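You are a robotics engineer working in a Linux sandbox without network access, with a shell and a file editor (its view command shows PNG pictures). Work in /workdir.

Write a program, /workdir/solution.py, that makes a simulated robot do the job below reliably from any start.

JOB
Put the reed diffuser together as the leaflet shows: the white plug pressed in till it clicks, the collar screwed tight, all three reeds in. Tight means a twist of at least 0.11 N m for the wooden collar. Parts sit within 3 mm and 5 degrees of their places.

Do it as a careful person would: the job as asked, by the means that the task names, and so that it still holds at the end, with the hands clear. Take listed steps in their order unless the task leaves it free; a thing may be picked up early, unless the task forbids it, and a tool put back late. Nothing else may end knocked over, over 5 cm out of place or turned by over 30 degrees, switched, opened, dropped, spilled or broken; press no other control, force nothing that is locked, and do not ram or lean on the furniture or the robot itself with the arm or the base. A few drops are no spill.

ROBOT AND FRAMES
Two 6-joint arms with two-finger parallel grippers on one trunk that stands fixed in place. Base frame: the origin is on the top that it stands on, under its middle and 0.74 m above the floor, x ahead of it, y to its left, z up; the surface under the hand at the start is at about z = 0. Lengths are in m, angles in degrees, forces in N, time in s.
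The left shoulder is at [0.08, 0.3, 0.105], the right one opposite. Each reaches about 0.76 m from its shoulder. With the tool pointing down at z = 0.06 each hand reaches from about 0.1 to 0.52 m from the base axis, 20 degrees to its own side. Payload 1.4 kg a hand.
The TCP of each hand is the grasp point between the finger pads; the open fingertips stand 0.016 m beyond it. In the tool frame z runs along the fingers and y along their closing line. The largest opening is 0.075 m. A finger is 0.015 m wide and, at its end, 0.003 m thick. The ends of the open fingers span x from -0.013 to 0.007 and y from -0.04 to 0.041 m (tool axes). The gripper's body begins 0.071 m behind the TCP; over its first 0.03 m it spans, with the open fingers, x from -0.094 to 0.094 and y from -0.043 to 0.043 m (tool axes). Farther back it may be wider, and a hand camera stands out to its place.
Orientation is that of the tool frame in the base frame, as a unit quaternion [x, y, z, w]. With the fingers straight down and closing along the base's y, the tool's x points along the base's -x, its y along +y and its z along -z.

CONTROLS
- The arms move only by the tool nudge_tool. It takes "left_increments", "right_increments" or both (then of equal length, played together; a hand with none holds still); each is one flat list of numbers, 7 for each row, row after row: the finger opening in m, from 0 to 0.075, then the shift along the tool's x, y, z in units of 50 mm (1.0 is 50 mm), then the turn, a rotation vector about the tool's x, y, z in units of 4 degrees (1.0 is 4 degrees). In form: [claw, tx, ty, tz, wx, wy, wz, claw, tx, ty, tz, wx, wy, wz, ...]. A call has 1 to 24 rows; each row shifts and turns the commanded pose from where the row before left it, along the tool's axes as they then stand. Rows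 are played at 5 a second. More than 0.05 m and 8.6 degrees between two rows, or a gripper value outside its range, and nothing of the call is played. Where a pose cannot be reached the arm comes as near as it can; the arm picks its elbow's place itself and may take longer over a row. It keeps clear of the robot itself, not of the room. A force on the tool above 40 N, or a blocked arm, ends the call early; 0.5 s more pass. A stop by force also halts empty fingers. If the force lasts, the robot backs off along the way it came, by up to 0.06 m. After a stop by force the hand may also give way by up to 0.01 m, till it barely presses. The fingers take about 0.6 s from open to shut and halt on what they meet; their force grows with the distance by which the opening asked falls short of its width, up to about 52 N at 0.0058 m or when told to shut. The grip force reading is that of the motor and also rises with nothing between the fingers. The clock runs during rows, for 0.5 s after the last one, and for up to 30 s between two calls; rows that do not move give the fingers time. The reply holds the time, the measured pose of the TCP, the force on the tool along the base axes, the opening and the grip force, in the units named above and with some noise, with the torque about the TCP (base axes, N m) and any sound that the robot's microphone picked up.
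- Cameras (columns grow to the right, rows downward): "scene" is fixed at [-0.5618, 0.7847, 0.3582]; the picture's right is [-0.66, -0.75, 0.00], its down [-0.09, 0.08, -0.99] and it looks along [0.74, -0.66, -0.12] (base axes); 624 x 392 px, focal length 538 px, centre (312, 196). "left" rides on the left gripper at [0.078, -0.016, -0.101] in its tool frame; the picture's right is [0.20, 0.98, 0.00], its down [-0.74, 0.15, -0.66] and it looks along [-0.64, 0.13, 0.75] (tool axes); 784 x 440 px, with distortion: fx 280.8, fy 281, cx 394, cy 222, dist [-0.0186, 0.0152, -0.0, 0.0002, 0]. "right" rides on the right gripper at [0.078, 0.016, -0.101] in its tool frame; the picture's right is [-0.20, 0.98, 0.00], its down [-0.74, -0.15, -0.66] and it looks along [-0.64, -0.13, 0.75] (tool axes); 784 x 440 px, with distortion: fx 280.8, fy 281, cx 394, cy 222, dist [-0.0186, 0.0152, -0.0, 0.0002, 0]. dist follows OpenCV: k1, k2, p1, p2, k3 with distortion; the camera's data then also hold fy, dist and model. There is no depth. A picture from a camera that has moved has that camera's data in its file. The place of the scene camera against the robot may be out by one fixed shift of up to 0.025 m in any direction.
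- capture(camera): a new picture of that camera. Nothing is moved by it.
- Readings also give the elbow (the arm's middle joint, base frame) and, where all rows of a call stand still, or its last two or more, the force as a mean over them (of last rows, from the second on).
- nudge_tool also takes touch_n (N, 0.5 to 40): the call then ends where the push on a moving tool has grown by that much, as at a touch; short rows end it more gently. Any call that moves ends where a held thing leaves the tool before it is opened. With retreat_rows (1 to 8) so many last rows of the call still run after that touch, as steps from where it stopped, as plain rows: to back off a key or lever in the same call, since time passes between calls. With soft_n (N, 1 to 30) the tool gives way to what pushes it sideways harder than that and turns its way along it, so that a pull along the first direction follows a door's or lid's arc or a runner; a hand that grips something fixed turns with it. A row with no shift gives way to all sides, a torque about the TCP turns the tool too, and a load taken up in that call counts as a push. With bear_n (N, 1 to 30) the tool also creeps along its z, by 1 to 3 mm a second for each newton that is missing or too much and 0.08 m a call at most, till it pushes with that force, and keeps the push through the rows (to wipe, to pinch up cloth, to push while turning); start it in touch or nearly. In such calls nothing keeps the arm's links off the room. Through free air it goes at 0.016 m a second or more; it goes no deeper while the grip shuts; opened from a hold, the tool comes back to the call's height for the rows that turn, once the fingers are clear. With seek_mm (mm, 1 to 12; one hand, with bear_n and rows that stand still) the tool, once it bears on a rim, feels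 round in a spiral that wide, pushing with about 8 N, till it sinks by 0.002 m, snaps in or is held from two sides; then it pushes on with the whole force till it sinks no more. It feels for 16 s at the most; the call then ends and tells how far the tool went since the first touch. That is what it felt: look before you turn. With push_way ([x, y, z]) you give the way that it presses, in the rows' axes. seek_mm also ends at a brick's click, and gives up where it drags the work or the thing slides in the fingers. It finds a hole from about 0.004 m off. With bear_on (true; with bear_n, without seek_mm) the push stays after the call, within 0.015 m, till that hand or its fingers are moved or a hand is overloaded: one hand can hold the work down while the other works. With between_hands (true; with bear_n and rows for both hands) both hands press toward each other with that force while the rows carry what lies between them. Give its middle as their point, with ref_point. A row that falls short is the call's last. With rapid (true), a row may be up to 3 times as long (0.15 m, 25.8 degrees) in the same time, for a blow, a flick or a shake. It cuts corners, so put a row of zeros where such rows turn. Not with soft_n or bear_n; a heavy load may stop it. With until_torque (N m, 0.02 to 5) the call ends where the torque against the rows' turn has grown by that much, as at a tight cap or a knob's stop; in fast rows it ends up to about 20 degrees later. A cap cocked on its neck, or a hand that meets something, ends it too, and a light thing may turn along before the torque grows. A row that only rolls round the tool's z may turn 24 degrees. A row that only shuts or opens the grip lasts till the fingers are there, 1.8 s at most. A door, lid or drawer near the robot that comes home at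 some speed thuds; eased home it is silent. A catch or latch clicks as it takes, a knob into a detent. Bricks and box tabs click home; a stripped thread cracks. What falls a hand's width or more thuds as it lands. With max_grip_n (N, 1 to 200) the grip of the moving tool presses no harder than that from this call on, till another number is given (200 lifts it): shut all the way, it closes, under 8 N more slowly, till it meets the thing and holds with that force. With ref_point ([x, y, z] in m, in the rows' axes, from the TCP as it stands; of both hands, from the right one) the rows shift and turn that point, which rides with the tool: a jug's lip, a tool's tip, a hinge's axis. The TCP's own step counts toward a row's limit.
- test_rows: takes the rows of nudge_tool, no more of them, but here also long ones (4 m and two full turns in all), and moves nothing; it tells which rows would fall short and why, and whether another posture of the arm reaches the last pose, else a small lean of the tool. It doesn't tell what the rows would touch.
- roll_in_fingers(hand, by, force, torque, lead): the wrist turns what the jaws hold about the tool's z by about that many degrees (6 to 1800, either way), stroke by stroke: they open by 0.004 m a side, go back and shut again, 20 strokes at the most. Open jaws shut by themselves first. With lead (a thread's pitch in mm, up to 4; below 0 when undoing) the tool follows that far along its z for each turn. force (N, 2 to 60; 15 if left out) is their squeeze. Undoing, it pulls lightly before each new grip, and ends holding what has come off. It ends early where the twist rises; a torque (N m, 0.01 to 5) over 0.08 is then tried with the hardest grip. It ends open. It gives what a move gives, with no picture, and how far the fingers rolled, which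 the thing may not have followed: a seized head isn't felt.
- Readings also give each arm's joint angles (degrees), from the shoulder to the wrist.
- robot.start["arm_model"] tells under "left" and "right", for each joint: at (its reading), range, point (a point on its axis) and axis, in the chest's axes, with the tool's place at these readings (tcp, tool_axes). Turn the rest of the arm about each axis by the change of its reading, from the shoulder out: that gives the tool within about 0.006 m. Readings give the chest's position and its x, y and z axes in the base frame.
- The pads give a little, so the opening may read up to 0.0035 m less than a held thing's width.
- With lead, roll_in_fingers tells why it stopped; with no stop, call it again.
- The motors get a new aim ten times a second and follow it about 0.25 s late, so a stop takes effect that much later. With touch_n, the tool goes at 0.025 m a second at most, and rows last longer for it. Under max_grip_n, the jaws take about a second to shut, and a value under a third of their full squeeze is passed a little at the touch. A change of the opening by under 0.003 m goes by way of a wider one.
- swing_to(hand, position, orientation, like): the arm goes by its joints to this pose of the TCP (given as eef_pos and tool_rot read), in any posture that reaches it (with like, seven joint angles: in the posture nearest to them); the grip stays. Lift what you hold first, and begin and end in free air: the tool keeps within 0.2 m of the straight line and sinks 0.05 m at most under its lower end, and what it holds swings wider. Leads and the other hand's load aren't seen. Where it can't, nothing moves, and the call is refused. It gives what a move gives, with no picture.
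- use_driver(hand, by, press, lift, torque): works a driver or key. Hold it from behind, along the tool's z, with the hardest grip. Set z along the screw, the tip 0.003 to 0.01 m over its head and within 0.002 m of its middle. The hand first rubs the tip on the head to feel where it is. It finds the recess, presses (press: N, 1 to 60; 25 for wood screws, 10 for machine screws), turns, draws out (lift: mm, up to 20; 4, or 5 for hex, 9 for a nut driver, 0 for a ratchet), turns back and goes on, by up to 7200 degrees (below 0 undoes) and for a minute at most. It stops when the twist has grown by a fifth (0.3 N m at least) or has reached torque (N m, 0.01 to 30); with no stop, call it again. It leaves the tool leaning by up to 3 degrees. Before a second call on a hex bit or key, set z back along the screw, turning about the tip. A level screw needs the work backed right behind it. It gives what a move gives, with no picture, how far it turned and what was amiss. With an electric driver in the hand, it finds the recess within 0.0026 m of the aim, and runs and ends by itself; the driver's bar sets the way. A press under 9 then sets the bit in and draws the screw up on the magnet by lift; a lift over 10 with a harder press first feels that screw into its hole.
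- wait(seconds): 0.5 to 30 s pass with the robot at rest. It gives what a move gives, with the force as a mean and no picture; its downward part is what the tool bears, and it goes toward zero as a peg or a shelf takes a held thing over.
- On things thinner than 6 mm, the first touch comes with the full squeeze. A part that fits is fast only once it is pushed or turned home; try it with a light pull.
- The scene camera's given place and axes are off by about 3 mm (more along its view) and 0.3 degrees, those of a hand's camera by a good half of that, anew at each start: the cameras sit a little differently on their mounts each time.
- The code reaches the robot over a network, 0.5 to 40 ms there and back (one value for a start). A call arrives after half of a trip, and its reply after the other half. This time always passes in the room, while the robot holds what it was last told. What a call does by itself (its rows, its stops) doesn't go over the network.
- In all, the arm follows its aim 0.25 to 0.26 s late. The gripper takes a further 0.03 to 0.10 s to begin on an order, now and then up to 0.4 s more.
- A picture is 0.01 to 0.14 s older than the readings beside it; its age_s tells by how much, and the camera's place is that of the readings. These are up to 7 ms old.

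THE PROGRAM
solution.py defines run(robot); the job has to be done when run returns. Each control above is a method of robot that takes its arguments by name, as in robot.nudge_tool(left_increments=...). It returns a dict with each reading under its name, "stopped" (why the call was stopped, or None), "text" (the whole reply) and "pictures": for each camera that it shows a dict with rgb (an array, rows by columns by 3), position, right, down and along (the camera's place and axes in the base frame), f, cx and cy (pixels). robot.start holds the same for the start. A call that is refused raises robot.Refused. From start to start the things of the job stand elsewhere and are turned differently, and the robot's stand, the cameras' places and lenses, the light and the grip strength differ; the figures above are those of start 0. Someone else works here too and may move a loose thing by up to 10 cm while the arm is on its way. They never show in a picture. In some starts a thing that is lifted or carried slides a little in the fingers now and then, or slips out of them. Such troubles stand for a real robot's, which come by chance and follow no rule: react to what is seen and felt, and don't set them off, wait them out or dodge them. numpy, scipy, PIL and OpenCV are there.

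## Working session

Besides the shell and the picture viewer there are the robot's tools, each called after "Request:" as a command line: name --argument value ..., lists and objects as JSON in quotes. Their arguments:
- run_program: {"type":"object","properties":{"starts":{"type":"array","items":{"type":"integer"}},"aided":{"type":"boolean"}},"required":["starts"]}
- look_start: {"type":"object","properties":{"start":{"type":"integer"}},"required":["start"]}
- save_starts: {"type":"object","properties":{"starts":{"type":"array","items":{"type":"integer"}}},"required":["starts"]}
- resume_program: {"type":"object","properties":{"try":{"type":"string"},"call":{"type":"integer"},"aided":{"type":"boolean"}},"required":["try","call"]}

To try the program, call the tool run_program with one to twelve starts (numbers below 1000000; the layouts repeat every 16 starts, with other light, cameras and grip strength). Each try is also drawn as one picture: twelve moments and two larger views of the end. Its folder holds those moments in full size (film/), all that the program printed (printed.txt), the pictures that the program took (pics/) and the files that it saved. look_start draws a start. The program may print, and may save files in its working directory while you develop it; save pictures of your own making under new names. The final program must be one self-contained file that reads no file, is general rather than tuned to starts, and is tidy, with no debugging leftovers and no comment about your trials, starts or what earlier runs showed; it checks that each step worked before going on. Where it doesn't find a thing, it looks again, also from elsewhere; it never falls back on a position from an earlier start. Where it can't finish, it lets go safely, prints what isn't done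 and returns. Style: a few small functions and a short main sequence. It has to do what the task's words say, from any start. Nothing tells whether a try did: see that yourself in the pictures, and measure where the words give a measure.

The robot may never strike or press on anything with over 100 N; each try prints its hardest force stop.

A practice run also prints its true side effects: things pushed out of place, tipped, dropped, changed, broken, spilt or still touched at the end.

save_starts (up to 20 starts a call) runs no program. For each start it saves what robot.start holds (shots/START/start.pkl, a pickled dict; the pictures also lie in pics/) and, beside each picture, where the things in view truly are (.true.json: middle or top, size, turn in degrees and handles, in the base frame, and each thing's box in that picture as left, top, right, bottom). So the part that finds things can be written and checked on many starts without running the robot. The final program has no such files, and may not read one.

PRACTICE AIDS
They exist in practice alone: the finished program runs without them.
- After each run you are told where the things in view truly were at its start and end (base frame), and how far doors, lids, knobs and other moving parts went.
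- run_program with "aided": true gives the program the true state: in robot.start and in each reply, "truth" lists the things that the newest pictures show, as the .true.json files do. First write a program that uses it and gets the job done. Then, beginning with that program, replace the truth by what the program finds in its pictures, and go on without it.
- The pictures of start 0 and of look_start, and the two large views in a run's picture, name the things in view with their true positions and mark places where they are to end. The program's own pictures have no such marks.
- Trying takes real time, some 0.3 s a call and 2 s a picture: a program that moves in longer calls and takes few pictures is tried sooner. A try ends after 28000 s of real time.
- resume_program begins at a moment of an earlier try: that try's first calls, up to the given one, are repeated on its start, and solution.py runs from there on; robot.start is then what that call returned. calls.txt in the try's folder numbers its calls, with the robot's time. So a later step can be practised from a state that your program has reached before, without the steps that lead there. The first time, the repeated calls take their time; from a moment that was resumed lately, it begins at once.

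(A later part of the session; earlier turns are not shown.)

```bash
cd /workdir && cat src/g_*.py src/h_*.py src/i_*.py
```

```text
# ---------------------------------------------------------------- finding things on the table

CELL = 0.002
GRID = np.stack(np.meshgrid(np.arange(-0.1, 0.66, CELL), np.arange(-0.56, 0.56, CELL), [0.0], indexing="ij"), -1)[:, :, 0]
BOARD_HEIGHT = 0.009
SURE = {PLUG: 0.63, COLLAR: 0.63, BOTTLE: 0.42, REED: 0.5}  # the share of a part's edges that has to be found


def overlay(views, z, likeness):
    """A plan of the level plane at this height: the mean of a likeness over the views that show each place."""
    total, count = 0.0, 1.0
    for view in views:
        pixels = view.project(GRID + UP * z).astype(np.float32)
        shown = cv2.remap(view.free, pixels, None, cv2.INTER_LINEAR) > 0.99
        total = total + shown * likeness(view, lambda image: cv2.remap(image, pixels, None, cv2.INTER_LINEAR))
        count = count + shown
    return (total / count).astype(np.float32)


def standing_out(image, kind, size):
    return cv2.morphologyEx(image, kind, np.ones((size, size)))


def small_and_white(view, plan):
    return np.minimum(standing_out(plan(view.tones.min(2)), cv2.MORPH_TOPHAT, 17), 0.2)


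def blueness(view, plan):
    """Blue against red, where the table has 1."""
    red, _, blue = cv2.split(plan(view.tones))
    ratio, table = blue / (red + 0.01), (red > 0.45) & (GRID[..., 0] > 0) & (GRID[..., 0] < 0.42)
    return ratio / np.percentile(ratio[table], 35) if table.sum() > 100 else 0 * ratio


def small_and_brown(view, plan):
    return np.minimum(standing_out(plan(view.tones[..., 1]), cv2.MORPH_BLACKHAT, 33), 0.25) * (blueness(view, plan) < 1.27)


def thin_and_dark(view, plan):
    return plan(np.minimum(standing_out(view.tones.mean(2), cv2.MORPH_BLACKHAT, 5), 0.1))


def like_paper(view, plan):
    return (abs(blueness(view, plan) - 1.35) < 0.17) & (plan(view.tones[..., 0]) > 0.5)


def like_board(view, plan):
    return (blueness(view, plan) > 1.52) & (plan(view.tones[..., 2]) > 0.35)


def ring(outer, inner=-1.0):
    """A kernel that takes the mean over a ring or a disc."""
    steps = np.arange(-16, 17) * CELL
    radius = np.hypot(steps[:, None], steps)
    weights = np.clip((outer - radius) / CELL + 0.5, 0, 1) - np.clip((inner - radius) / CELL + 0.5, 0, 1)
    return weights / weights.sum()


LOOKS = {PLUG: (small_and_white, 2 * ring(0.015) - ring(0.025)),
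         COLLAR: (small_and_brown, 2 * ring(0.021) - ring(0.03)),
         BOTTLE: (thin_and_dark, ring(0.0147, 0.0117) - ring(0.019, 0.008))}


def spots(views, shape, z, allowed, count):
    """The places at this height that look most like the part."""
    likeness, kernel = LOOKS[shape]
    response = cv2.filter2D(overlay(views, z, likeness), -1, kernel) * allowed
    best = response.max()
    for _ in range(count):
        spot = GRID[np.unravel_index(response.argmax(), response.shape)]
        if response.max() > 0.5 * best > 0:
            yield spot + UP * z
        response[np.linalg.norm(GRID - spot, axis=2) < 0.03] = 0


def nearest_views(views, point, count):
    views = [view for view in views if view.shows(point)]
    return sorted(views, key=lambda view: np.linalg.norm(view.origin - point))[:count]


def resting_poses(shape, spot):
    """The ways in which a part may lie there: upright, askew, upside down or on its side."""
    axes = [UP, *unit(UP + 0.3 * around(np.arange(0, 360, 60))), -UP, *around(np.arange(0, 360, 30))]
    return [stood_along(spot, axis) @ shift(UP * shape.height / 2) for axis in axes]


def best_fit(views, shape, guesses, reach, lean):
    """The best fit from any of these first guesses, whose places may be out by this reach and axes by this lean."""
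    views = nearest_views(views, shape.middle(guesses[0]), 8)
    rough = sorted((shape.slide(views[:5], guess, reach) for guess in guesses), key=lambda fit: -fit[1])
    fits = [shape.fit(views, pose, (*np.minimum(reach, 0.003) + 1e-5, *np.broadcast_to(lean, 2))) for pose, _ in rough[:3]]
    return max(fits, key=lambda fit: fit[1])


def find_leaflet(views):
    """The leaflet's pose, from the front edge of its foot."""
    paper, steps, best = overlay(views, 0.006, like_paper), np.arange(-125, 126) * CELL, (-np.inf, None)
    for yaw in range(-30, 31, 2):
        ahead, aside = (steps[:, None] * axis[0] + steps * axis[1] for axis in around(np.array([yaw, yaw + 90])))
        inside = (ahead > 0) & (ahead < 0.02) & (abs(aside) < 0.21)
        outside = (abs(ahead) < 0.02) & (abs(aside) < 0.24) & ~inside
        response = cv2.filter2D(paper, -1, (inside * 1.0 - outside) / inside.sum(), borderType=cv2.BORDER_CONSTANT)
        if response.max() > best[0]:
            foot = GRID[np.unravel_index(response.argmax(), response.shape)]
            best = response.max(), shift(foot) @ turn("z", yaw) @ shift([0.0945, 0, 0])
    return best[1]


def dark_voxels(views):
    """The places over the table that lie on a thin black line in most of the views that show them."""
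    places = np.stack(np.meshgrid(np.arange(0, 0.54, 0.004), np.arange(-0.5, 0.5, 0.004), np.arange(0.003, 0.19, 0.005)), -1)
    places = places.reshape(-1, 3).astype(np.float32)
    hits, misses = np.zeros((2, len(places)))
    for view in views:
        gray = view.tones.max(2)
        lines = (standing_out(gray, cv2.MORPH_BLACKHAT, 15) > 0.3 * gray + 0.03).astype(np.uint8)
        pixels = view.project(places)
        hit = sample(cv2.dilate(lines, np.ones((3, 3))).astype(np.float32), pixels) > 0.5
        shown = sample(view.free * (cv2.blur(gray, (21, 21)) > 0.4), pixels) > 0.99
        hits, misses = hits + (shown & hit), misses + (shown & ~hit)
        places, hits, misses = (column[misses < 3] for column in (places, hits, misses))
    return places[(hits >= 3) & (hits > 2.5 * misses)].astype(float)


def rows_of_voxels(places):
    """Reed poses along straight rows of voxels, the longest first."""
    for _ in range(10):
        if len(places) < 12:
            return
        rows, apart = [], cdist(places, places)
        pairs = np.argwhere((apart > 0.05) & (apart < REED.height))
        for a, b in RANDOM.permutation(pairs)[:1500]:
            way = unit(places[b] - places[a])
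            along = (places - (places[a] + places[b]) / 2) @ way
            near = (np.linalg.norm(np.cross(places - places[a], way), axis=1) < 0.004) & (abs(along) < 0.14)
            rows.append((len(np.unique(along[near] // 0.007)), near))
        length, near = max(rows, key=lambda row: row[0], default=(0, None))
        if length < 8:
            return
        centre = places[near].mean(0)
        way = np.linalg.svd(places[near] - centre)[2][0]
        way = way * np.sign(way[2] + 1e-9)
        yield stood_along(centre + way * ((places[near] - centre) @ way).max(), way)
        places = places[distance_to_rods(places, [(centre - way * 0.17, centre + way * 0.17, 0.014)]) > 0]


def open_table(room, points):
    """Which of these points lie over the table, away from the robot and the leaflet."""
    upper_arms = [(*balls_of(arm, arm.joints(), OPEN)[0][[-6, -1]], 0.05) for arm in room.arms]
    return ((points[:, 0] > -0.03) & (points[:, 0] < 0.58) & (abs(points[:, 1]) < 0.5)
            & (room.distance_to_leaflet(points) > 0.008) & (distance_to_rods(points, STAND + upper_arms) > 0.003))


def find_part(room, views, shape, heights, upright=False):
    """The pose of a round part whose middle is at about one of these heights, or None."""
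    allowed, fits = open_table(room, GRID.reshape(-1, 3)).reshape(GRID.shape[:2]), []
    for z in heights:
        for spot in spots(views, shape, z, allowed, 4):
            if len(nearest_views(views, spot, 3)) == 3 and not any(quality > SURE[shape] + 0.12 for _, quality in fits):
                standing = shift(spot - shape.middle(np.eye(4)))
                guesses, reach, lean = ([standing], 0.004, 0.1) if upright else (resting_poses(shape, spot), 0.007, 8)
                fits.append(best_fit(views, shape, guesses, (0.012, 0.012, reach), lean))
    pose, quality = max(fits, key=lambda fit: fit[1], default=(None, 0))
    return pose if quality > SURE[shape] else None


def find_reeds(room, views):
    """The poses of the reeds that are not in the bottle, the surest first."""
    places = dark_voxels(views)
    places = places[open_table(room, places)]
    if any(reed.fitted for reed in room.reeds):
        places = places[np.linalg.norm((places - room.bottle.middle()) * LEVEL, axis=1) > 0.025]
    fits, found = [best_fit(views, REED, [guess], (0.005,) * 3, 5) for guess in rows_of_voxels(places)], []
    for pose, quality in sorted(fits, key=lambda fit: -fit[1]):
        apart = not found or distance_to_rods(REED.corners(pose), [REED.rods(other)[0] for other in found]).mean() > 0.006
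        if quality > SURE[REED] and apart:
            found.append(pose)
    return found


# ---------------------------------------------------------------- choosing grips, stances and viewpoints

SPINS = np.arange(0, 360, 7.5)
EASY = 0.02


def ease(arm, clearance, tools):
    """How much room the arm has in the tightest of these poses, up to EASY; not above 0 if it cannot take one."""
    path, least = [], EASY
    for tool in tools:
        path.append(arm.solve(tool))
        least = min(least, (arm.spare_range(path[-1]) - 3) * 0.002)
        if least <= 0:
            return 0.0
    return min(least, *(clearance(q) - 0.005 for q in path))


def hold_for(shape, lean, past=None):
    """The part's pose in the tool frame when it is held with the fingers leaning by this much from its axis."""
    return np.linalg.inv(tool_pose(-UP * shape.depth, 0, lean) @ shift(UP * ((shape.past if past is None else past) - FINGERTIP)))


def opening_for(shape):
    return min(2 * shape.radius + 0.024, OPEN)


def backed_off(tool):
    """The tool drawn back along its fingers till they are higher than the bottle."""
    return tool @ shift(-UP * max(0.05, (ABOVE_BOTTLE + 0.02 - tool[2, 3]) / max(-tool[2, 2], 0.5)))


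def way_out(tool, shape, hold):
    """The poses that lift a held part out of where it sits, and higher than the bottle."""
    lowest = shape.corners(backed_off(tool) @ hold)[:, 2].min()
    return [shift(UP * 0.05) @ tool, shift(UP * max(0.0, ABOVE_BOTTLE - lowest)) @ backed_off(tool)]


def best_pick(room, arm, thing, pose, lean):
    """The ease and the tool pose of the easiest way to take a thing that lies so, with this lean."""
    shape, best = thing.shape, (0.0, None)
    empty = room.gauge(arm, opening_for(shape), skip=[thing, room.bottle] if shape.middle(pose)[2] > 0.1 else [thing])
    hold = hold_for(shape, lean)
    loaded = room.gauge(arm, 2 * shape.radius, skip=[thing], load=shape.balls(hold))
    for spin in SPINS:
        tool = pose @ turn("z", spin) @ np.linalg.inv(hold)
        if tool[2, 2] < -0.3 and abs(tool[2, 1]) < 0.35:
            near = tool @ shift(-UP * 0.03)
            first, last = way_out(tool, shape, hold)
            room_left = ease(arm, empty, [backed_off(tool), tool, near])
            if room_left > 0:
                room_left = min(room_left, ease(arm, loaded, [first, *line_between(first, last, 0.03)]))
            merit = room_left and room_left - 0.004 * abs(tool[2, 1]) + 2e-5 * arm.spare_range(arm.solve(tool))
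            best = max(best, (merit, tool), key=lambda pick: pick[0])
    return best


def stances(room, arm, shape, hold, places, opening=None):
    """For each of SPINS, the ease of holding a part upright with its top at each of these places and letting it go."""
    clearance = room.gauge(arm, opening or 2 * shape.radius + 0.016, skip=[room.bottle, room.plug, room.collar] if shape is not REED else ())
    eases = []
    for spin in SPINS:
        tools = [shift(place) @ turn("z", spin) @ np.linalg.inv(hold) for place in places]
        eases.append(ease(arm, clearance, [*tools, backed_off(tools[-1])]))
    return np.array(eases)


def best_stance(eases):
    """The ease and the spin in the middle of the easiest stretch."""
    smooth = sum(np.roll(eases, step) for step in range(-3, 4)) / 7
    best = np.argmax(np.where(eases > 0, eases + smooth, -1))
    return eases[best], SPINS[best]


def longest_stroke(eases, least=0.002):
    """The spin from which the longest clockwise turn can be made, and its length in degrees."""
    lengths = [len(list(itertools.takewhile(lambda k: eases[k] > least, range(first, first - 21, -1)))) for first in range(len(SPINS))]
    return SPINS[np.argmax(lengths)], max(max(lengths) - 1, 0) * SPINS[1]


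def choose_pick(room, thing, pose, use):
    """The merit, arm and tool pose of the best grip on a thing that lies so. Use rates a hold for what follows."""
    best = (0.0, None, None)
    flips = [pose, pose @ shift(-UP * REED.height) @ turn("x", 180)] if thing.shape is REED and tilt_of(pose) > 60 else [pose]
    leans = [lean for lean in range(0, 181, 10) if tilt_of(pose) - 50 <= lean <= tilt_of(pose) + 70]
    for arm, lean, lying in itertools.product(room.arms, leans, flips):
        room_left, tool = best_pick(room, arm, thing, lying, lean)
        if room_left > 0 and (later := use(arm, hold_for(thing.shape, lean))) > 0:
            merit = 1 / (1 / room_left + 1 / later) / (1 + abs(lean - 15) / 100)
            best = max(best, (merit, arm, tool), key=lambda pick: pick[0])
    return best


def viewpoints(room, arm, point, elevations, distances, others=()):
    """Postures from which the arm's camera has a free sight of the point: (merit, joint angles, direction to the camera)."""
    clearance, other, found = room.gauge(arm, OPEN, others=others), room.other(arm), []
    centres, radii = balls_of(other, other.joints(), other.width())
    for heading, lean, aside, distance in itertools.product(range(-150, 151, 15), range(-10, 71, 10), (-0.7, 0, 0.7), distances):
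        tool = tool_pose(0, heading, lean)
        lens = tool @ arm.lens()
        way = -lens[:3, :3] @ unit(np.array([aside, -0.35, 1]))
        if not elevations[0] < 90 - angle_between(way, UP) < elevations[1]:
            continue
        tool = shift(point + way * distance - lens[:3, 3]) @ tool
        q, sight = arm.solve(tool), point + way * np.arange(0.05, distance, 0.015)[:, None]
        if arm.spare_range(q) > 2 and tool[2, 3] > ABOVE_BOTTLE + 0.02:
            free_sight = min((cdist(sight, centres) - radii).min(), room.distance_to_leaflet(sight).min(), distance_to_rods(sight, STAND).min())
            if free_sight > 0.005 and (free := clearance(q)) > 0.022:
                found.append((min(free, 0.04) + min(free_sight, 0.03) - 0.15 * distance - 0.01 * abs(aside), q, way))
    return found


def spread_out(found, count):
    """Of these viewpoints, some good ones that see from different sides."""
    found = [(merit + RANDOM.uniform(0, 0.01), q, way) for merit, q, way in found]

    def merit_of(group):
        crossings = [min(abs(np.cross(unit(a[2] * LEVEL), unit(b[2] * LEVEL))[2]), 0.9) for a, b in itertools.combinations(group, 2)]
        return np.mean([merit for merit, _, _ in group]) + 0.1 * min(crossings, default=0)

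    sides = {round(np.degrees(np.arctan2(way[1], way[0])) / 15): (merit, q, way) for merit, q, way in sorted(found, key=lambda v: v[0])}
    return [q for _, q, _ in max(itertools.combinations(sides.values(), min(count, len(sides))), key=merit_of)] if sides else []


# ---------------------------------------------------------------- looking

RIM_TOP, PLUG_TOP, COLLAR_TOP_LOOSE, COLLAR_TOP, REED_TOP = 0.1, 0.108, 0.1195, 0.113, 0.183
SECTOR_RADIUS = 0.0058
PARK = np.array([-10.0, -25, 85, 80, 90, 0])
SURVEY = np.array([[-15.0, -29, 99, 77, 80, -102], [-5, -10, 83, 83, 92, -108], [53, -25, 115, 74, 130, -108],
                   [55, -6, 74, 80, 97, -93], [57, -16, 92, 78, 74, -13], [34, -3, 81, 82, 58, 67],
                   [39, -1, 90, 76, 62, 99], [35, 16, 41, 83, 51, 101], [-24, -30, 102, 76, 71, 48]])


class Stuck(Exception):
    """The job cannot be finished."""


def get_bearings(room):
    """Lifts the hands, looks the table over from above, calibrates the arms and finds everything."""
    views = [View(arm, arm.robot.start["pictures"][arm.side]) for arm in room.arms]
    for arm in room.arms:
        start = arm.pose()[:3, 3]
        arm.move(tool_pose(start + UP * 0.03, 0, 10), tool_pose(start * LEVEL + [-0.01, 0, 0.27], 0, 35), step=0.03)
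        arm.swing(PARK)
    for arm in room.arms:
        for q in SURVEY:
            arm.swing(q)
            views.append(arm.look())
        arm.swing(PARK)
    calibrate(room.arms, views)
    room.leaflet, room.boards = find_leaflet(views), overlay(views, BOARD_HEIGHT, like_board) > 0.4
    missed = [thing for thing in (room.plug, room.collar, room.bottle, room.reeds[0]) if not locate(room, thing, views)]
    for thing in missed:
        search(room, thing, views)


def look_from(room, arm, postures):
    """The views from those of these postures that the arm can get to."""
    views, postures = [], list(postures)
    while postures:
        postures.sort(key=lambda q: abs(q - arm.joints()).sum())
        if room.gauge(arm, OPEN)(goal := postures.pop(0)) > 0.01:
            arm.opening = OPEN
            travel(room, arm, goal)
            views.append(arm.look())
    return views


def look_with_free_hands(room, postures_for):
    views = []
    for arm in room.arms:
        if not arm.held:
            views += look_from(room, arm, postures_for(arm))
            travel(room, arm, PARK)
    return views


def look_around(room, point):
    count = 4 if any(arm.held for arm in room.arms) else 3
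    return look_with_free_hands(room, lambda arm: spread_out(viewpoints(room, arm, point, (30, 80), (0.26, 0.33, 0.42)), count))


def search(room, thing, views=()):
    """Looks for a thing near its last place, then over the whole table, then into the table's corners."""
    places = [] if thing.pose is None else [thing.middle() * LEVEL + UP * 0.04]
    places += [None, [0.2, 0.4, 0], [0.2, -0.4, 0], [0.1, 0, 0], [0.42, 0.2, 0], [0.42, -0.2, 0]]
    for place in places:
        views = [*views, *(look_with_free_hands(room, lambda arm: SURVEY) if place is None else look_around(room, np.array(place)))]
        if locate(room, thing, views):
            return
    raise Stuck(f"the {thing.name} cannot be found")


def locate(room, thing, views):
    """Notes where a thing is, if these views show it."""
    if thing is room.bottle:
        return locate_bottle(room, views)
    if thing.shape is REED:
        loose, found = [reed for reed in room.reeds if not reed.fitted], find_reeds(room, views)
        for reed, pose in zip(loose, found if len(found) >= len(loose) else ()):
            reed.pose = pose
            if tilt_of(pose) < 10:
                room.sockets.append((carry(pose, -UP * 0.185), carry(pose, -UP * 0.145), 0.009))
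        return len(found) >= len(loose)
    pose = find_part(room, views, thing.shape, (thing.shape.height * 0.75, 0.115))
    thing.pose = thing.pose if pose is None else pose
    return pose is not None


def locate_bottle(room, views):
    """The bottle is told by its head, or by the next part if that has fallen onto it."""
    head = room.head()
    top = {BOTTLE: RIM_TOP, PLUG: PLUG_TOP, COLLAR: COLLAR_TOP + 0.002}[head.shape]
    pose = find_part(room, views, head.shape, [head.shape.middle(shift(UP * top))[2]], upright=True)
    if pose is not None:
        note_head(room, pose)
    elif head is not room.collar:
        shape = PLUG if head is room.bottle else COLLAR
        pose = find_part(room, views, shape, [0.115])
        if pose is not None:
            note_head(room, shift(shape.middle(pose) * LEVEL + UP * top))
    return pose is not None


def note_head(room, pose):
    """Notes where the bottle's head is, and with it all that is fitted."""
    head = room.head()
    moved = LEVEL * (pose[:3, 3] - head.pose[:3, 3]) if head.pose is not None else 0
    for thing in room.things:
        if thing.fitted and thing is not head:
            thing.pose = shift(moved) @ thing.pose
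    room.bottle.pose = shift(pose[:3, 3] * LEVEL + UP * RIM_TOP)
    head.pose = shift(pose[:3, 3])


def fitted_reeds(room):
    return [REED.corners(reed.pose) for reed in room.reeds if reed.fitted]


def align_on_head(room, views, hidden=()):
    """Finds the bottle's head anew and turns each view till it shows the head exactly there."""
    head, aligned = room.head(), []
    clear = [view.without(*hidden, *fitted_reeds(room)) for view in views]
    pose, quality = best_fit(clear, head.shape, [head.pose], (0.008, 0.008, 0.003), 0.1)
    for view, part in zip(views, clear):
        seen, own_quality = head.shape.fit([part], pose, (0.002, 0.002, 0.001, 0.1, 0.1))
        if own_quality > SURE[head.shape] - 0.1 and len(head.shape.outline(part, seen)[0]) >= 24:
            view = copy.copy(view)
            twist = np.degrees(np.cross(unit(seen[:3, 3] - view.origin), unit(pose[:3, 3] - view.origin)))
            view.pose = shift(view.origin, twist) @ shift(-view.origin) @ view.pose
            aligned.append(view)
    ways = [unit(view.origin - pose[:3, 3]) for view in aligned]
    if quality < SURE[head.shape] - 0.1 or not any(20 < angle_between(a, b) < 160 for a, b in itertools.combinations(ways, 2)):
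        raise Setback("the bottle is not seen where it was")
    note_head(room, pose)
    return aligned


def inspect(room):
    """Close views of the bottle's head from above and from several sides."""
    point = room.head().pose[:3, 3] + UP * 0.01
    return align_on_head(room, look_with_free_hands(room, lambda arm: spread_out(viewpoints(room, arm, point, (48, 75), (0.17, 0.21, 0.26, 0.33)), 2)))


def rib_heading(room, views):
    """The heading of one of the plug's three ribs, which show light through the collar's hole."""
    pose = room.collar.pose
    points = (around(np.arange(0, 360, 2))[:, None] * np.arange(0.002, 0.0086, 0.0005)[:, None] - UP * (COLLAR_TOP - PLUG_TOP + 0.003)).reshape(-1, 3)
    total, count = 0.0, 0.01
    for view in views:
        shown = view.without(*fitted_reeds(room)).shows(carry(pose, points)) & ~COLLAR.hides(points, view.origin - pose[:3, 3])
        light = view.colours(view.project(carry(pose, points))).min(-1)
        total, count = total + shown * (light - (light * shown).sum() / (shown.sum() + 0.01)), count + shown
    light = total.reshape(3, 60, -1).sum((0, 2)) / np.reshape(count, (3, 60, -1)).sum((0, 2))
    ridge = sum(np.roll(light, step) for step in range(-3, 4)) / 7 - (np.roll(light, 12) + np.roll(light, -12)) / 2
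    return 2.0 * ridge.argmax()


def reed_shows(views, top):
    """How clearly a reed stands out of the collar there, in the view that shows it least."""
    line, clearness = top - UP * np.arange(0.004, 0.05, 0.003)[:, None], []
    for view in views:
        shown = line[view.shows(line)]
        aside = unit(np.cross(UP, top - view.origin)) * np.array([-0.0012, 0, 0.0012])[:, None, None]
        if len(shown) > 5:
            clearness.append((view.colours(view.project(shown + aside)).max(-1) < 0.42).mean(1).max())
    return min(clearness, default=0.0)


def free_sectors(room):
    """Looks into the collar, notes the reeds in it and returns the level offsets of the sectors that have none."""
    views = inspect(room)
    offsets = SECTOR_RADIUS * around(rib_heading(room, views) + np.array([60, 180, 300]))
    tops = room.collar.pose[:3, 3] * LEVEL + UP * REED_TOP + offsets
    taken = np.array([reed_shows(views, top) > 0.7 for top in tops])
    room.reeds.sort(key=lambda reed: (bool(room.holder(reed)), not reed.fitted, np.linalg.norm(reed.middle() - room.bottle.middle())))
    for reed, top in itertools.zip_longest(room.reeds, tops[taken]):
        reed.fitted = top is not None
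        reed.pose = shift(top) if reed.fitted else reed.pose
    return offsets[~taken]
```

```bash
cd /workdir && cat src/j_*.py src/k_*.py src/m_*.py; echo ------; cat dev/off.py; echo -----; cat dev/tools.py; echo ----; cat /tmp/t2.py; echo ----; cat /tmp/t3.py
```

```text
# ---------------------------------------------------------------- taking, lining up and letting go

CARRY_GRIP, FULL_GRIP = 45, 200


def is_between_fingers(arm, shape):
    return -0.0036 < arm.width() - 2 * shape.radius < 0.002 and arm.width() > 0.001


def sight(arm, thing):
    """Sets the thing's pose right by a picture of the hand's own camera."""
    view = arm.look()
    reach = (0.002,) * 3 if thing.shape is REED else (0.008, 0.008, 0.0005)
    pose, quality = best_fit([view], thing.shape, [thing.pose], reach, 1)
    if quality < SURE[thing.shape] - 0.1:
        raise Setback(f"the {thing.name} is not seen where it was")
    thing.pose = pose


def reach_for(room, arm, thing, tool):
    """Brings the open fingers round a thing, looking at it on the way."""
    grip = np.linalg.inv(thing.pose) @ tool
    arm.opening = opening_for(thing.shape)
    travel(room, arm, arm.solve(backed_off(tool)))
    for back in (0.04, 0.0):
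        sight(arm, thing)
        arm.settle(thing.pose @ grip @ shift(-UP * back))


def grip(arm, thing, force):
    sight(arm, thing)
    arm.set_fingers(0.0, max_grip_n=force)
    if not is_between_fingers(arm, thing.shape):
        raise Setback(f"the fingers missed the {thing.name}")
    hold = np.linalg.inv(arm.pose()) @ thing.pose
    twist = np.degrees(np.cross(hold[:3, 1], [0, np.sign(hold[1, 1]), 0]))
    held_at = carry(hold, -UP * thing.shape.depth)
    return shift(held_at * [1, 0, 1], twist) @ shift(-held_at) @ hold


def fetch(room, thing, use):
    """Takes a thing with a grip that suits its use and lifts it. Returns the arm."""
    if arm := room.holder(thing):
        return arm
    _, arm, tool = choose_pick(room, thing, thing.pose, use)
    if arm is None:
        raise Stuck(f"there is no grip that brings the {thing.name} to the bottle")
    reach_for(room, arm, thing, tool)
    arm.hold, arm.held = grip(arm, thing, CARRY_GRIP), thing
    arm.move(*way_out(arm.aimed_pose(), thing.shape, arm.hold), step=0.015)
    if not is_between_fingers(arm, thing.shape):
        raise Setback(f"the {thing.name} has slipped out")
    return arm


def let_go(arm, gap=0.016):
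    """Takes the load off the hand and opens it."""
    if arm.held:
        arm.held.pose = arm.pose() @ arm.hold
    arm.held = None
    arm.set_fingers(min(arm.width() + gap, OPEN))
    arm.relax()


def rise(arm):
    """Draws the hand back from the work, as far as it can."""
    tool = arm.aimed_pose()
    stops = way_out(tool, arm.held.shape, arm.hold) if arm.held else [backed_off(tool)]
    path = [arm.solve(pose) for start, end in zip([tool, *stops], stops) for pose in line_between(start, end, 0.015)]
    arm.play(list(itertools.takewhile(lambda q: arm.spare_range(q) > 1, path)))


def measure_hold(room, arm, lookouts):
    """Measures the held part against the bottle's head, with the own camera and that of the other hand."""
    shape, hand = arm.held.shape, gripper_blocks(arm.pose(), arm.width())
    views = [arm.look()] + [view.without(*hand) for view in look_from(room, room.other(arm), lookouts)]
    if not is_between_fingers(arm, shape):
        raise Setback(f"the {arm.held.name} has slipped out")
    expected = arm.pose() @ arm.hold
    views = [view.without(*fitted_reeds(room)) for view in align_on_head(room, views, [shape.corners(expected)])]
    pivot = shift(-UP * shape.depth)
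    for leans, reach in (([0], 0.003), ([-24, -16, -8, -4, 0, 4, 8, 16, 24], 0.008)):
        guesses = [expected @ pivot @ turn("y", lean) @ np.linalg.inv(pivot) for lean in leans]
        pose, quality = best_fit(views, shape, guesses, (reach,) * 3, (0.5, 3))
        if quality > SURE[shape] + (0.08 if len(leans) == 1 else -0.08):
            arm.hold = np.linalg.inv(arm.pose()) @ pose
            return
    raise Setback(f"the {arm.held.name} is not seen in the fingers")


def line_up(room, arm, spin, offsets):
    """Brings the held part upright to the last but one of these offsets from the bottle's head, by way of the first."""
    shape = arm.held.shape

    def tool_at(offset):
        return shift(room.head().pose[:3, 3] + offset) @ turn("z", spin) @ np.linalg.inv(arm.hold)

    travel(room, arm, arm.solve(tool_at(offsets[0])))
    later = [arm.solve(tool) for tool in (*map(tool_at, offsets), backed_off(tool_at(offsets[-1])))]
    point = room.head().pose[:3, 3] + UP * (0.03 if shape is REED else 0.015)
    lookouts = spread_out(viewpoints(room, room.other(arm), point, (22, 45), (0.17, 0.21, 0.26, 0.33, 0.42), later), 2)
    for attempt in range(6):
        measure_hold(room, arm, lookouts)
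        now, wanted = arm.pose() @ arm.hold, tool_at(offsets[-2]) @ arm.hold
        miss = carry(wanted, -UP * shape.height) - carry(now, -UP * shape.height)
        if np.linalg.norm(miss * [1, 1, 0.3]) < 0.0006 + 0.0001 * attempt and tilt_of(now) < (0.7 if shape is REED else 2) + 0.2 * attempt:
            return
        arm.settle(tool_at(offsets[-2] if np.linalg.norm(miss) < 0.008 or tilt_of(now) < 2 else offsets[0]), step=0.008)
    raise Setback(f"the {arm.held.name} does not come to rest over the bottle")


def sink(arm, hold, force, lowest):
    """Lowers the held part till it bears with this force or is at its lowest. Returns the height of its top."""
    heights = [(arm.pose() @ hold)[2, 3]]
    while len(heights) < 12 and heights[-1] > lowest and (len(heights) < 3 or heights[-2] - heights[-1] > 0.0005):
        arm.bear_down(force, 8)
        arm.relax()
        heights.append((arm.pose() @ hold)[2, 3])
    return heights[-1]


# ---------------------------------------------------------------- the steps of the leaflet

GAP = 0.024
TIGHT, TURN_STEP, SCREW_PUSH, PITCH = 0.13, 15.0, 25.0, 0.003


def fit_plug(room):
    """Sets the plug into the neck and presses till it clicks."""
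    plug, offsets = room.plug, [UP * (PLUG.height + GAP), UP * (PLUG_TOP - RIM_TOP)]

    def stance(arm, hold):
        return best_stance(stances(room, arm, PLUG, hold, room.bottle.pose[:3, 3] + offsets))

    arm = fetch(room, plug, lambda arm, hold: stance(arm, hold)[0])
    line_up(room, arm, stance(arm, arm.hold)[1], offsets)
    arm.move(shift(-UP * (GAP - 0.004)) @ arm.aimed_pose(), step=0.006)
    home, arm.heard = room.bottle.pose[2, 3] + offsets[-1][2], ""
    for force in (6, 14, 24):
        top = sink(arm, arm.hold, force, home - 0.004)
        if arm.heard or not home - 0.004 < top < home + 0.009:
            break
    if not arm.heard:
        raise Setback("the plug did not click in")
    let_go(arm)
    plug.fitted, plug.pose = True, shift(room.bottle.pose[:3, 3] + offsets[-1])
    rise(arm)
    park(room)


def check_plug(room):
    inspect(room)
    if abs(room.plug.pose[2, 3] - PLUG_TOP) > 0.0025:
        raise Stuck("the plug is not home")


def stroke(arm, hold, degrees, push):
    """Turns the gripped collar clockwise step by step. The hand pushes straight down and evens out every other force
    and torque, so the bottle stands flat and its grip on the table bears the twist. Returns the twist at each step."""
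    arm.relax()
    start, twists = arm.aimed_pose(), []
    axis = carry(start @ hold, -UP * COLLAR.depth)
    asked = np.r_[UP * 0.6 * push, 0, 0, 0]
    for angle in [0, 0, *np.linspace(0, degrees, int(np.ceil(degrees / TURN_STEP)) + 1)]:
        tool = spun(start, axis, -angle)
        q = arm.solve(tool)
        arm.swing(q - arm.yielding(q, asked), still=4)
        miss = np.r_[UP * push, np.cross(axis - tool[:3, 3], UP * push)] - arm.wrench()
        asked[:5] += 0.6 * miss[:5]
        twists += [-miss[5]] if angle else []
        if is_tight(twists):
            break
    arm.swing(arm.joints())
    return twists


def is_tight(twists):
    return len(twists) >= 3 and min(twists[-3:]) > TIGHT


def fit_collar(room):
    """Sets the collar onto the neck and turns it into the thread."""
    collar, offsets = room.collar, [UP * (COLLAR.height + GAP), UP * (COLLAR_TOP_LOOSE - PLUG_TOP)]

    def turning(arm, hold):
        return longest_stroke(stances(room, arm, COLLAR, hold, room.plug.pose[:3, 3] + offsets))

    arm = fetch(room, collar, lambda arm, hold: EASY * np.clip((turning(arm, hold)[1] - 20) / 60, 0, 1))
    spin, length = turning(arm, arm.hold)
    line_up(room, arm, spin, offsets)
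    arm.move(shift(-UP * (GAP - 0.004)) @ arm.aimed_pose(), step=0.006)
    seat = room.plug.pose[2, 3] + offsets[-1][2]
    if not -0.008 < sink(arm, arm.hold, 6, seat - 0.008) - seat < 0.003:
        raise Setback("the collar did not come to rest on the thread")
    collar.fitted, collar.pose, hold, arm.held = True, arm.pose() @ arm.hold, arm.hold, None
    travel(room, room.other(arm), PARK)
    stroke(arm, hold, length, 10)
    note_head(room, arm.pose() @ hold)
    let_go(arm)
    rise(arm)
    park(room)


def tighten_collar(room):
    """Screws the collar down stroke by stroke till it takes the bottle along."""
    collar, twists, options = room.collar, [], []
    for arm, lean in itertools.product(room.arms, range(0, 61, 10)):
        spin, length = longest_stroke(stances(room, arm, COLLAR, hold_for(COLLAR, lean), [collar.pose[:3, 3]], opening_for(COLLAR)))
        options.append((length - abs(lean - 15) * 1.5, length, spin, lean, arm))
    _, length, spin, lean, arm = max(options, key=lambda option: option[0])
    if length < 30:
        raise Stuck("there is no room to turn the collar")
    first = turn("z", spin) @ np.linalg.inv(hold_for(COLLAR, lean))
    reach_for(room, arm, collar, shift(collar.pose[:3, 3]) @ first)
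    while len(twists) * TURN_STEP < 1600:
        hold = grip(arm, collar, FULL_GRIP)
        twists += stroke(arm, hold, length, SCREW_PUSH)
        note_head(room, arm.pose() @ hold)
        let_go(arm, 0.022)
        if is_tight(twists):
            break
        arm.move(*(collar.pose @ turn("z", -back) @ first for back in np.arange(length - SPINS[1], -1, -SPINS[1])))
    rise(arm)
    park(room)
    inspect(room)
    if not is_tight(twists) or collar.pose[2, 3] > COLLAR_TOP + 0.002:
        raise Setback("the collar is not tight")


def put_in_reed(room, reed, sector):
    """Lowers a reed into a sector of the plug till the fingers are just over the other reeds, and lets it slide home."""
    tips = [sector + unit(sector) * 0.03 + UP * 0.014, sector + UP * 0.005, sector - UP * 0.038]
    offsets = np.array(tips) + UP * REED.height

    def stance(arm, hold):
        return best_stance(stances(room, arm, REED, hold, room.collar.pose[:3, 3] + offsets))

    arm = fetch(room, reed, lambda arm, hold: stance(arm, hold)[0])
    line_up(room, arm, stance(arm, arm.hold)[1], offsets)
    start = arm.aimed_pose()
    for depth in (0.018, 0.043):
        arm.move(shift(-UP * depth) @ start, step=0.004, still=3)
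        if arm.wrench()[2] > 7:
            raise Setback("the reed stands on the plug")
    let_go(arm, 0.01)
    reed.fitted, reed.pose = True, shift((room.collar.pose[:3, 3] + sector) * LEVEL + UP * REED_TOP)
    rise(arm)
    park(room)


def put_in_reeds(room):
    while len(free := free_sectors(room)):
        loose = [reed for reed in room.reeds if not reed.fitted]
        room.at_work = min(loose, key=lambda reed: (not room.holder(reed), np.linalg.norm(reed.middle() - room.bottle.middle())))
        put_in_reed(room, room.at_work, free[0])


# ---------------------------------------------------------------- the job

def park(room):
    for arm in sorted(room.arms, key=lambda arm: -arm.pose()[2, 3]):
        if abs(arm.joints() - PARK).max() > 3:
            travel(room, arm, PARK)


def back_off(room):
    """Takes the hands away from the work. What they still carry stays in them."""
    for arm in room.arms:
        arm.reply = arm.robot.wait(seconds=0.5)
        arm.relax()
        if arm.opening == 0 and not (arm.held and is_between_fingers(arm, arm.held.shape)):
            let_go(arm)
        if arm.pose()[2, 3] < ABOVE_BOTTLE + 0.02 or arm.held:
            rise(arm)
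    park(room)


def insist(room, step, thing):
    """Does a step. After a setback it backs off, finds the bottle and the thing at work anew and tries again."""
    room.at_work = thing
    for attempt in range(8):
        try:
            if attempt:
                back_off(room)
                search(room, room.bottle)
                if not room.at_work.fitted and not room.holder(room.at_work):
                    search(room, room.at_work)
            return step(room)
        except Setback as setback:
            print(f"{step.__name__}: {setback}")
    raise Stuck("it failed too often")


def run(robot):
    room = Room(robot)
    steps = [(fit_plug, room.plug), (check_plug, room.plug), (fit_collar, room.collar), (tighten_collar, room.collar), (put_in_reeds, room.reeds[0])]
    try:
        get_bearings(room)
        while steps:
            insist(room, *steps[0])
            steps.pop(0)
        print("The diffuser is put together.")
    except (Stuck, Setback) as trouble:
        print(f"Not done: {', '.join(step.__name__ for step, _ in steps)}, as {trouble}.")
------
import glob, json, sys
for f in sorted(glob.glob('/workdir/src/[a-y]_*.py')): exec(compile(open(f).read(), f, 'exec'))
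import pickle, time
np.set_printoptions(precision=4, suppress=True, linewidth=170)
def load(run, cache=None):
    d = pickle.load(open(f'/workdir/runs/{run}/log.pkl', 'rb')); log = d['log']
    class R: start = pickle.load(open(f'/workdir/dev/cache_{cache}.pkl', 'rb'))[0] if cache is not None else log[0][2]
    arms = [Arm(R, s) for s in ('left', 'right')]
    if run[:3] in ('019', '020'): d['errors'] = pickle.load(open(f"/workdir/dev/err_{run.split('start')[1]}.pkl", 'rb'))
    for a, e in zip(arms, d['errors']): a.set_error(e)
    views = []; truth = {}
    for i, (name, kw, r) in enumerate(log):
        for a in arms:
            if name == 'nudge_tool' and a.side + '_increments' in kw: a.opening = kw[a.side + '_increments'][-7]
            if a.side + '_gripper_width' in r: a.reply = r
        if r.get('truth'):
            truth = dict(truth); truth.update({t['name']: t for t in r['truth']}); rs = [t for t in r['truth'] if t['name'] == 'diffuser reed']
            if len(rs) == 3: truth['reeds'] = rs
        if name == 'capture' and kw['camera'] != 'scene' and 'pictures' in r:
            v = View(arms[kw['camera'] == 'right'], r['pictures'][kw['camera']]); v.truth = truth; v.index = i; v.hands = [(a.pose(), a.width()) for a in arms]; views.append(v)
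    return arms, views, d
def zoom(view, point, span, size=380, curves=(), gamma=1.0):
    """A virtual upright camera aimed at the point."""
    point = np.array(point, float); z = unit(point - view.origin); x = np.cross(z, UP) if abs(z[2]) < .985 else -view.pose[:3, 0]; x = unit(x - z * (x @ z)); y = np.cross(z, x)
    g = (np.arange(size) - size / 2 + .5) / size * span
    uv = view.project(point + g[None, :, None] * x + g[:, None, None] * y).astype(np.float32)
    im = cv2.remap(view.rgb, uv[..., 0], uv[..., 1], cv2.INTER_CUBIC); im = (255 * (im / 255.) ** gamma).astype(np.uint8)
    for c in curves:
        d = np.asarray(c) - view.origin; d = d * (np.linalg.norm(point - view.origin) / (d @ z))[:, None]
        for p in np.c_[d @ x, d @ y] / span * size + size / 2 - .5: cv2.circle(im, tuple((p * 16).astype(int).tolist()), 10, (0, 255, 0), -1, cv2.LINE_AA, 4)
    return im
def sheet(tiles, cols, path='/tmp/a.png'):
    tiles = list(tiles) + [np.zeros_like(tiles[0])] * (-len(tiles) % cols)
    cv2.imwrite(path, np.vstack([np.hstack(tiles[i:i + cols]) for i in range(0, len(tiles), cols)])[..., ::-1])
def ring(c, r, n=24): a = np.arange(n) * 2 * np.pi / n; return np.array(c) + r * np.c_[np.cos(a), np.sin(a), 0 * a]
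def edges3d(view, shape, pose): return carry(pose, edge_pixels(view, shape, pose)[0])
SURV = {s: (f'020_start{s}' if s in (9, 13, 14, 15) else f'019_start{s}') for s in range(16)}
def all_truth(d):
    T = {}; reeds = []
    for _, _, r in d['log']:
        for t in r.get('truth') or []:
            if t['name'] == 'diffuser reed':
                if not any(np.linalg.norm(np.subtract(t['centre'], u['centre'])) < .02 for u in reeds): reeds.append(t)
            else: T[t['name']] = t
    T['reeds'] = reeds
    return T
def room_of(s):
    arms, views, d = load(SURV[s]); room = Room(arms[0].robot); room.arms = arms
    return room, views, all_truth(d)
-----

import pickle, time
np.set_printoptions(precision=4, suppress=True, linewidth=170)
PARK = np.array([-10, -25, 85, 80, 90, 0.])
SURVEY = [[-15, -29, 99, 77, 80, -102], [-5, -10, 83, 83, 92, -108], [53, -25, 115, 74, 130, -108], [55, -6, 74, 80, 97, -93], [57, -16, 92, 78, 74, -13],
          [34, -3, 81, 82, 58, 67], [39, -1, 90, 76, 62, 99], [35, 16, 41, 83, 51, 101], [-24, -30, 102, 76, 71, 48]]
class Rec:
    def __init__(s, robot):
        s.robot, s.start, s.Refused, s.log = robot, robot.start, robot.Refused, [('start', {}, robot.start)]
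    def __getattr__(s, name):
        def call(**kw):
            r = getattr(s.robot, name)(**kw); s.log.append((name, kw, r)); return r
        return call
    def dump(s, **extra):
        pickle.dump(dict(log=s.log, **extra), open('log.pkl', 'wb'))
def survey(arms):
    views = []
    for arm in arms:
        views.append(View(arm, arm.robot.start['pictures'][arm.side]))
        p = arm.pose()[:3, 3]
        arm.move(tool_pose(p + UP * 0.03, 0, 10)); arm.move(tool_pose([p[0] - 0.01, p[1], 0.27], 0, 35))
        arm.swing(PARK)
    for arm in arms:
        for q in SURVEY:
            arm.swing(np.array(q, float)); views.append(arm.look())
        arm.swing(PARK)
    return views
def truth_of(robot):
    out = {}
    for _, _, r in robot.log:
        if r.get('truth'):
            reeds = [t for t in r['truth'] if t['name'] == 'diffuser reed']
            for t in r['truth']: out[t['name']] = t
            if len(reeds) == 3: out['reeds'] = reeds
    return out
def true_room(robot, arms):
    T = truth_of(robot); room = Room(arms); lf = T['diffuser leaflet']
    room.leaflet = shift([*lf['centre'][:2], 0]) @ turn('z', lf['yaw'] + 90)
    for n, k, r in (('diffuser bottle', 'bottle', .031), ('neck plug', 'plug', .018), ('wooden collar', 'collar', .026)):
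        c = np.array(T[n]['centre']); h = T[n]['size'][2] / 2
        room.things[k] = [(c - UP * h, c + UP * (h - r * .6), r)]
    for i, t in enumerate(T['reeds']):
        c = np.array(t['centre']); room.things[f'reed{i}'] = [(c - UP * .087, c + UP * .087, .006)]
    return room
def travel(room, arm, goal, **kw):
    q = arm.solve(goal) if goal.ndim == 2 else goal
    g = room.gauge(arm, **kw); assert g(q) > 0, ('blocked', g(q), q)
    route = find_route(g, arm.joints(arm.aim), q); assert route is not None
    s = arm.swing(*route)
    if s: print('STOP', s)
def begin(robot, key):
    """Calibrates, or in a resumed run loads the cached calibration."""
    robot = Rec(robot); path = f'/workdir/dev/cache_{key}.pkl'
    if 'arm_model' in robot.start and robot.start['t'] < 1:
        arms = [Arm(robot, s) for s in ('left', 'right')]
        calibrate(arms, survey(arms))
        pickle.dump((robot.start, [a.error for a in arms], [r for r in robot.log if r[0] == 'capture' and r[2].get('truth')]), open(path, 'wb'))
    else:
        now = robot.start; start, errors, log = pickle.load(open(path, 'rb')); robot.start = start
        robot.log = [(a, b, {'truth': c['truth']}) for a, b, c in log] + robot.log
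        arms = [Arm(robot, s) for s in ('left', 'right')]
        now = robot.wait(seconds=0.5)
        for a, e in zip(arms, errors): a.set_error(e); a.reply = now; a.aim = a.read_pose()
    return robot, arms
def state(arm, tag=''):
    r = arm.reply; d = arm.read_pose()[:3, 3] - arm.aim[:3, 3]
    odd = {k: v for k, v in r.items() if not any(k.startswith(x) for x in ('text', 'truth', 'pictures', 'chest', 'left_', 'right_', 'left joints', 'right joints')) and k != 't' and v}
    print(tag, 't', r['t'], 'p', (arm.pose()[:3, 3] * 1000).round(1), 'lag', (d * 1000).round(1), 'F', r.get(arm.side + '_mean force', r[arm.side + '_contact_force']), 'M', r[arm.side + '_moment'], 'w', r[arm.side + '_gripper_width'], r[arm.side + '_grip_force'], odd or '')
def tr(robot, *names):
    T = truth_of(robot); print('   truth', [(T[n]['centre'], T[n]['yaw'], T[n]['tilt']) for n in names])
def settle(arm, pose, tol=0.0005, n=3):
    for _ in range(n):
        err = pose @ np.linalg.inv(arm.pose()); d = pose[:3, 3] - arm.pose()[:3, 3]
        if np.linalg.norm(d) < tol: break
        arm.move(shift(d * .8) @ arm.aimed_pose())
def peek(arm, opening):
    o = arm.opening; arm.opening = opening; v = arm.look(); arm.opening = o; return v
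def resync(arm): arm.aim = arm.read_pose()
def roll(arm, deg, step=8, **kw):
    n = int(np.ceil(abs(deg) / step)); rows = [arm.opening, 0, 0, 0, 0, 0, deg / n / 4] * n
    arm.reply = arm.robot.nudge_tool(**{arm.side + '_increments': rows}, **kw); arm.aim = arm.aim @ turn('z', deg)
    if arm.reply['stopped']: resync(arm)
def down(arm): return (arm.pose()[:3, :3].T @ -UP).tolist()
def spin(arm, centre, deg, step=6, **kw):
    n = int(np.ceil(abs(deg) / step)); G = arm.aimed_pose()
    return arm.play([arm.solve(shift(centre) @ turn('z', -deg * k / n) @ shift(-centre) @ G) for k in range(1, n + 1)], **kw)
def moments(arm, n=4):
    rs = [arm.robot.wait(seconds=.5) for _ in range(n)]; arm.reply = rs[-1]
    return np.mean([r[arm.side + '_moment'] for r in rs], 0).round(3), np.mean([r[arm.side + '_mean force'] for r in rs], 0).round(1)
def yaws(arm):
    arm.robot.capture(camera=arm.side); T = truth_of(arm.robot); c, b = T['wooden collar'], T['diffuser bottle']
    return f"rel {(c['yaw'] - b['yaw'] + 180) % 360 - 180:.0f} b {b['yaw']:.0f} {b['centre'][:2]} {b['tilt']}"
def heading(arm): return round(float(np.degrees(np.arctan2(*-arm.pose()[1::-1, 0]))), 1)
STIFF = np.array([5., 5, 6, .55, .27, .25])
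def jac(arm, q):
    G = arm.tool(q); J = []
    for s in np.eye(6) * .01:
        H = arm.tool(q + s); J.append(np.r_[H[:3, 3] - G[:3, 3], np.radians(rotation_of(H @ np.linalg.inv(G)))] / np.radians(.01))
    return np.array(J).T
----
exec(open('/workdir/dev/off.py').read())
for s in range(int(sys.argv[1]),16,2):
    room, views, T = room_of(s); t0=time.time()
    room.leaflet, q = find_leaflet(views)
    room.plug.pose = find_part(room, views, PLUG, [.016]); room.collar.pose = find_part(room, views, COLLAR, [.02]); room.bottle.pose = find_part(room, views, BOTTLE, [.1], True)
    R = find_reeds(room, views)
    for r, P in zip(room.reeds, R): r.pose = P
    room.boards = overlay(views, .009, like_board)
    pickle.dump((room.leaflet, [t.pose for t in room.things], room.boards), open(f'/workdir/dev/room_{s}.pkl','wb'))
    e = lambda t, n, dz=0: ((t.middle()-T[n]['centre']-UP*dz)*1000).round()
    print(s, e(room.plug,'neck plug'), e(room.collar,'wooden collar'), e(room.bottle,'diffuser bottle',.05), len(R), [float(min(np.linalg.norm(REED.middle(P)-t['centre']) for t in T['reeds']).round(3)) for P in R], round((room.boards>.5).sum()*4e-6/.0225,2), round(time.time()-t0), flush=True)
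----
exec(open('/workdir/dev/off.py').read())
for s in range(int(sys.argv[1]),16,2):
    room, views, T = room_of(s)
    room.leaflet, poses, room.boards = pickle.load(open(f'/workdir/dev/room_{s}.pkl','rb'))
    L = find_leaflet(views); B = overlay(views, .009, like_board) > .4
    for t, P in zip(room.things, poses): t.pose = P
    b = room.bottle.pose[:3,3]; line=f'{s:2d} L{np.linalg.norm(L[:3,3]-room.leaflet[:3,3]):.3f} B{B.sum()*4e-6/.0225:.1f} {b[:2].round(2)}'; t0=time.time()
    def show(th, use):
        m, arm, tool = choose_pick(room, th, th.pose, use)
        if arm is None: return ' NONE', None, None
        H = np.linalg.inv(tool) @ th.pose
        return f' {arm.side[0]}{angle_between(-H[:3,2], UP):.0f} {m*1000:.1f}', arm, H
    def watch(arm, H, spin, offs, z):
        q = arm.solve(shift(b+offs[0]) @ turn('z',spin) @ np.linalg.inv(H)); old = arm.joints; arm.joints = lambda *a: q
        later=[arm.solve(shift(b+o) @ turn('z',spin) @ np.linalg.inv(H)) for o in offs]
        f = viewpoints(room, room.other(arm), b+UP*z, (22,45), (0.17, 0.21, 0.26, 0.33, 0.42), later); arm.joints = old
        qs = spread_out(f, 2); E = [(room.other(arm).tool(q) @ room.other(arm).lens())[:3,3]-b for q in qs]
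        return f" w{len(f)} {[int(np.linalg.norm(e)*100) for e in E]} {angle_between(E[0]*LEVEL,E[1]*LEVEL) if len(E)==2 else -1:.0f}"
    offs = np.array([UP*.044, UP*.008]); txt, arm, H = show(room.plug, lambda a,h: best_stance(stances(room,a,PLUG,h,b+offs))[0]); line += ' | P'+txt
    if arm: line += watch(arm,H,best_stance(stances(room,arm,PLUG,H,b+offs))[1],offs,.015)
    room.plug.pose = shift(b+UP*.008)
    offs = np.array([UP*.061, UP*.0195]); txt, arm, H = show(room.collar, lambda a,h: EASY*np.clip((longest_stroke(stances(room,a,COLLAR,h,b+offs))[1]-20)/60,0,1)); line += ' | C'+txt
    if arm: line += watch(arm,H,longest_stroke(stances(room,arm,COLLAR,H,b+offs))[0],offs,.023)
    room.collar.pose = shift(b+UP*.013)
    o = max(((ln:=longest_stroke(stances(room,a,COLLAR,hold_for(COLLAR,l),[b+UP*.013],.067))[1]) - abs(l-15)*1.5, ln, l, a.side[0]) for a in room.arms for l in range(0,61,10)); line += f' | S {o[3]}{o[2]} {o[1]}'
    offs = np.array([[.036,0,.014],[.006,0,.005],[.006,0,-.038]])+UP*(.175+.013)
    for r in sorted(room.reeds, key=lambda r: np.linalg.norm(r.middle()-b)):
        txt, arm, H = show(r, lambda a,h: best_stance(stances(room,a,REED,h,b+offs))[0]); line += ' | R'+txt
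        if arm: w = watch(arm,H,best_stance(stances(room,arm,REED,H,b+offs))[1],offs,.043)
        r.pose = shift(b*LEVEL+[-.003,.005,.183])
    print(line, w, [len(viewpoints(room,a,b+UP*.023,(48,75),(0.17, 0.21, 0.26, 0.33))) for a in room.arms], round(time.time()-t0), flush=True)
```

View /workdir/start0/pics/000_scene.png

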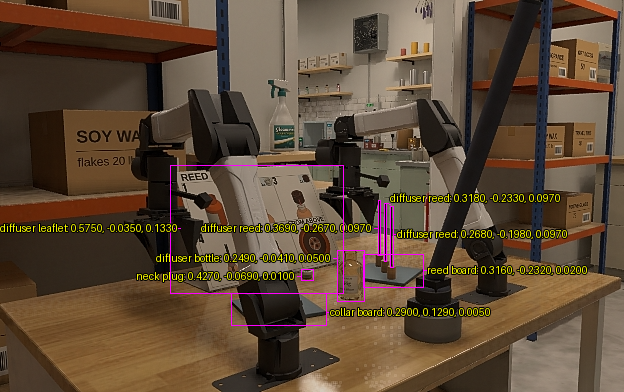

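```bash
cd /workdir && ls runs | tail -20; ls runs/020_start9 | head -30; ls runs/020_start9/pics | head; cat runs/020_start9/calls.txt | head -20; sed -i 's/room.leaflet, q = find_leaflet(views)/room.leaflet = find_leaflet(views)/' /tmp/t2.py
```

```text
015_start9
016_start9
017_start9
018_start9
019_start0
019_start1
019_start10
019_start11
019_start12
019_start2
019_start3
019_start4
019_start5
019_start6
019_start7
019_start8
020_start13
020_start14
020_start15
020_start9
calls.txt
film
film.png
log.pkl
pics
printed.txt
solution.py
000_left.json
000_left.png
000_right.json
000_right.png
000_scene.json
000_scene.png
011_left.json
011_left.png
014_left.json
014_left.png
1 1.0 s nudge_tool
2 2.4 s nudge_tool
3 3.9 s nudge_tool
4 4.9 s nudge_tool
5 6.3 s nudge_tool
6 7.8 s nudge_tool
7 11.1 s nudge_tool
8 12.2 s wait
9 12.2 s capture
10 13.4 s nudge_tool
11 14.4 s wait
12 14.4 s capture
13 16.7 s nudge_tool
14 17.7 s wait
15 17.7 s capture
16 19.6 s nudge_tool
17 20.6 s wait
18 20.6 s capture
19 23.4 s nudge_tool
20 24.5 s wait
```

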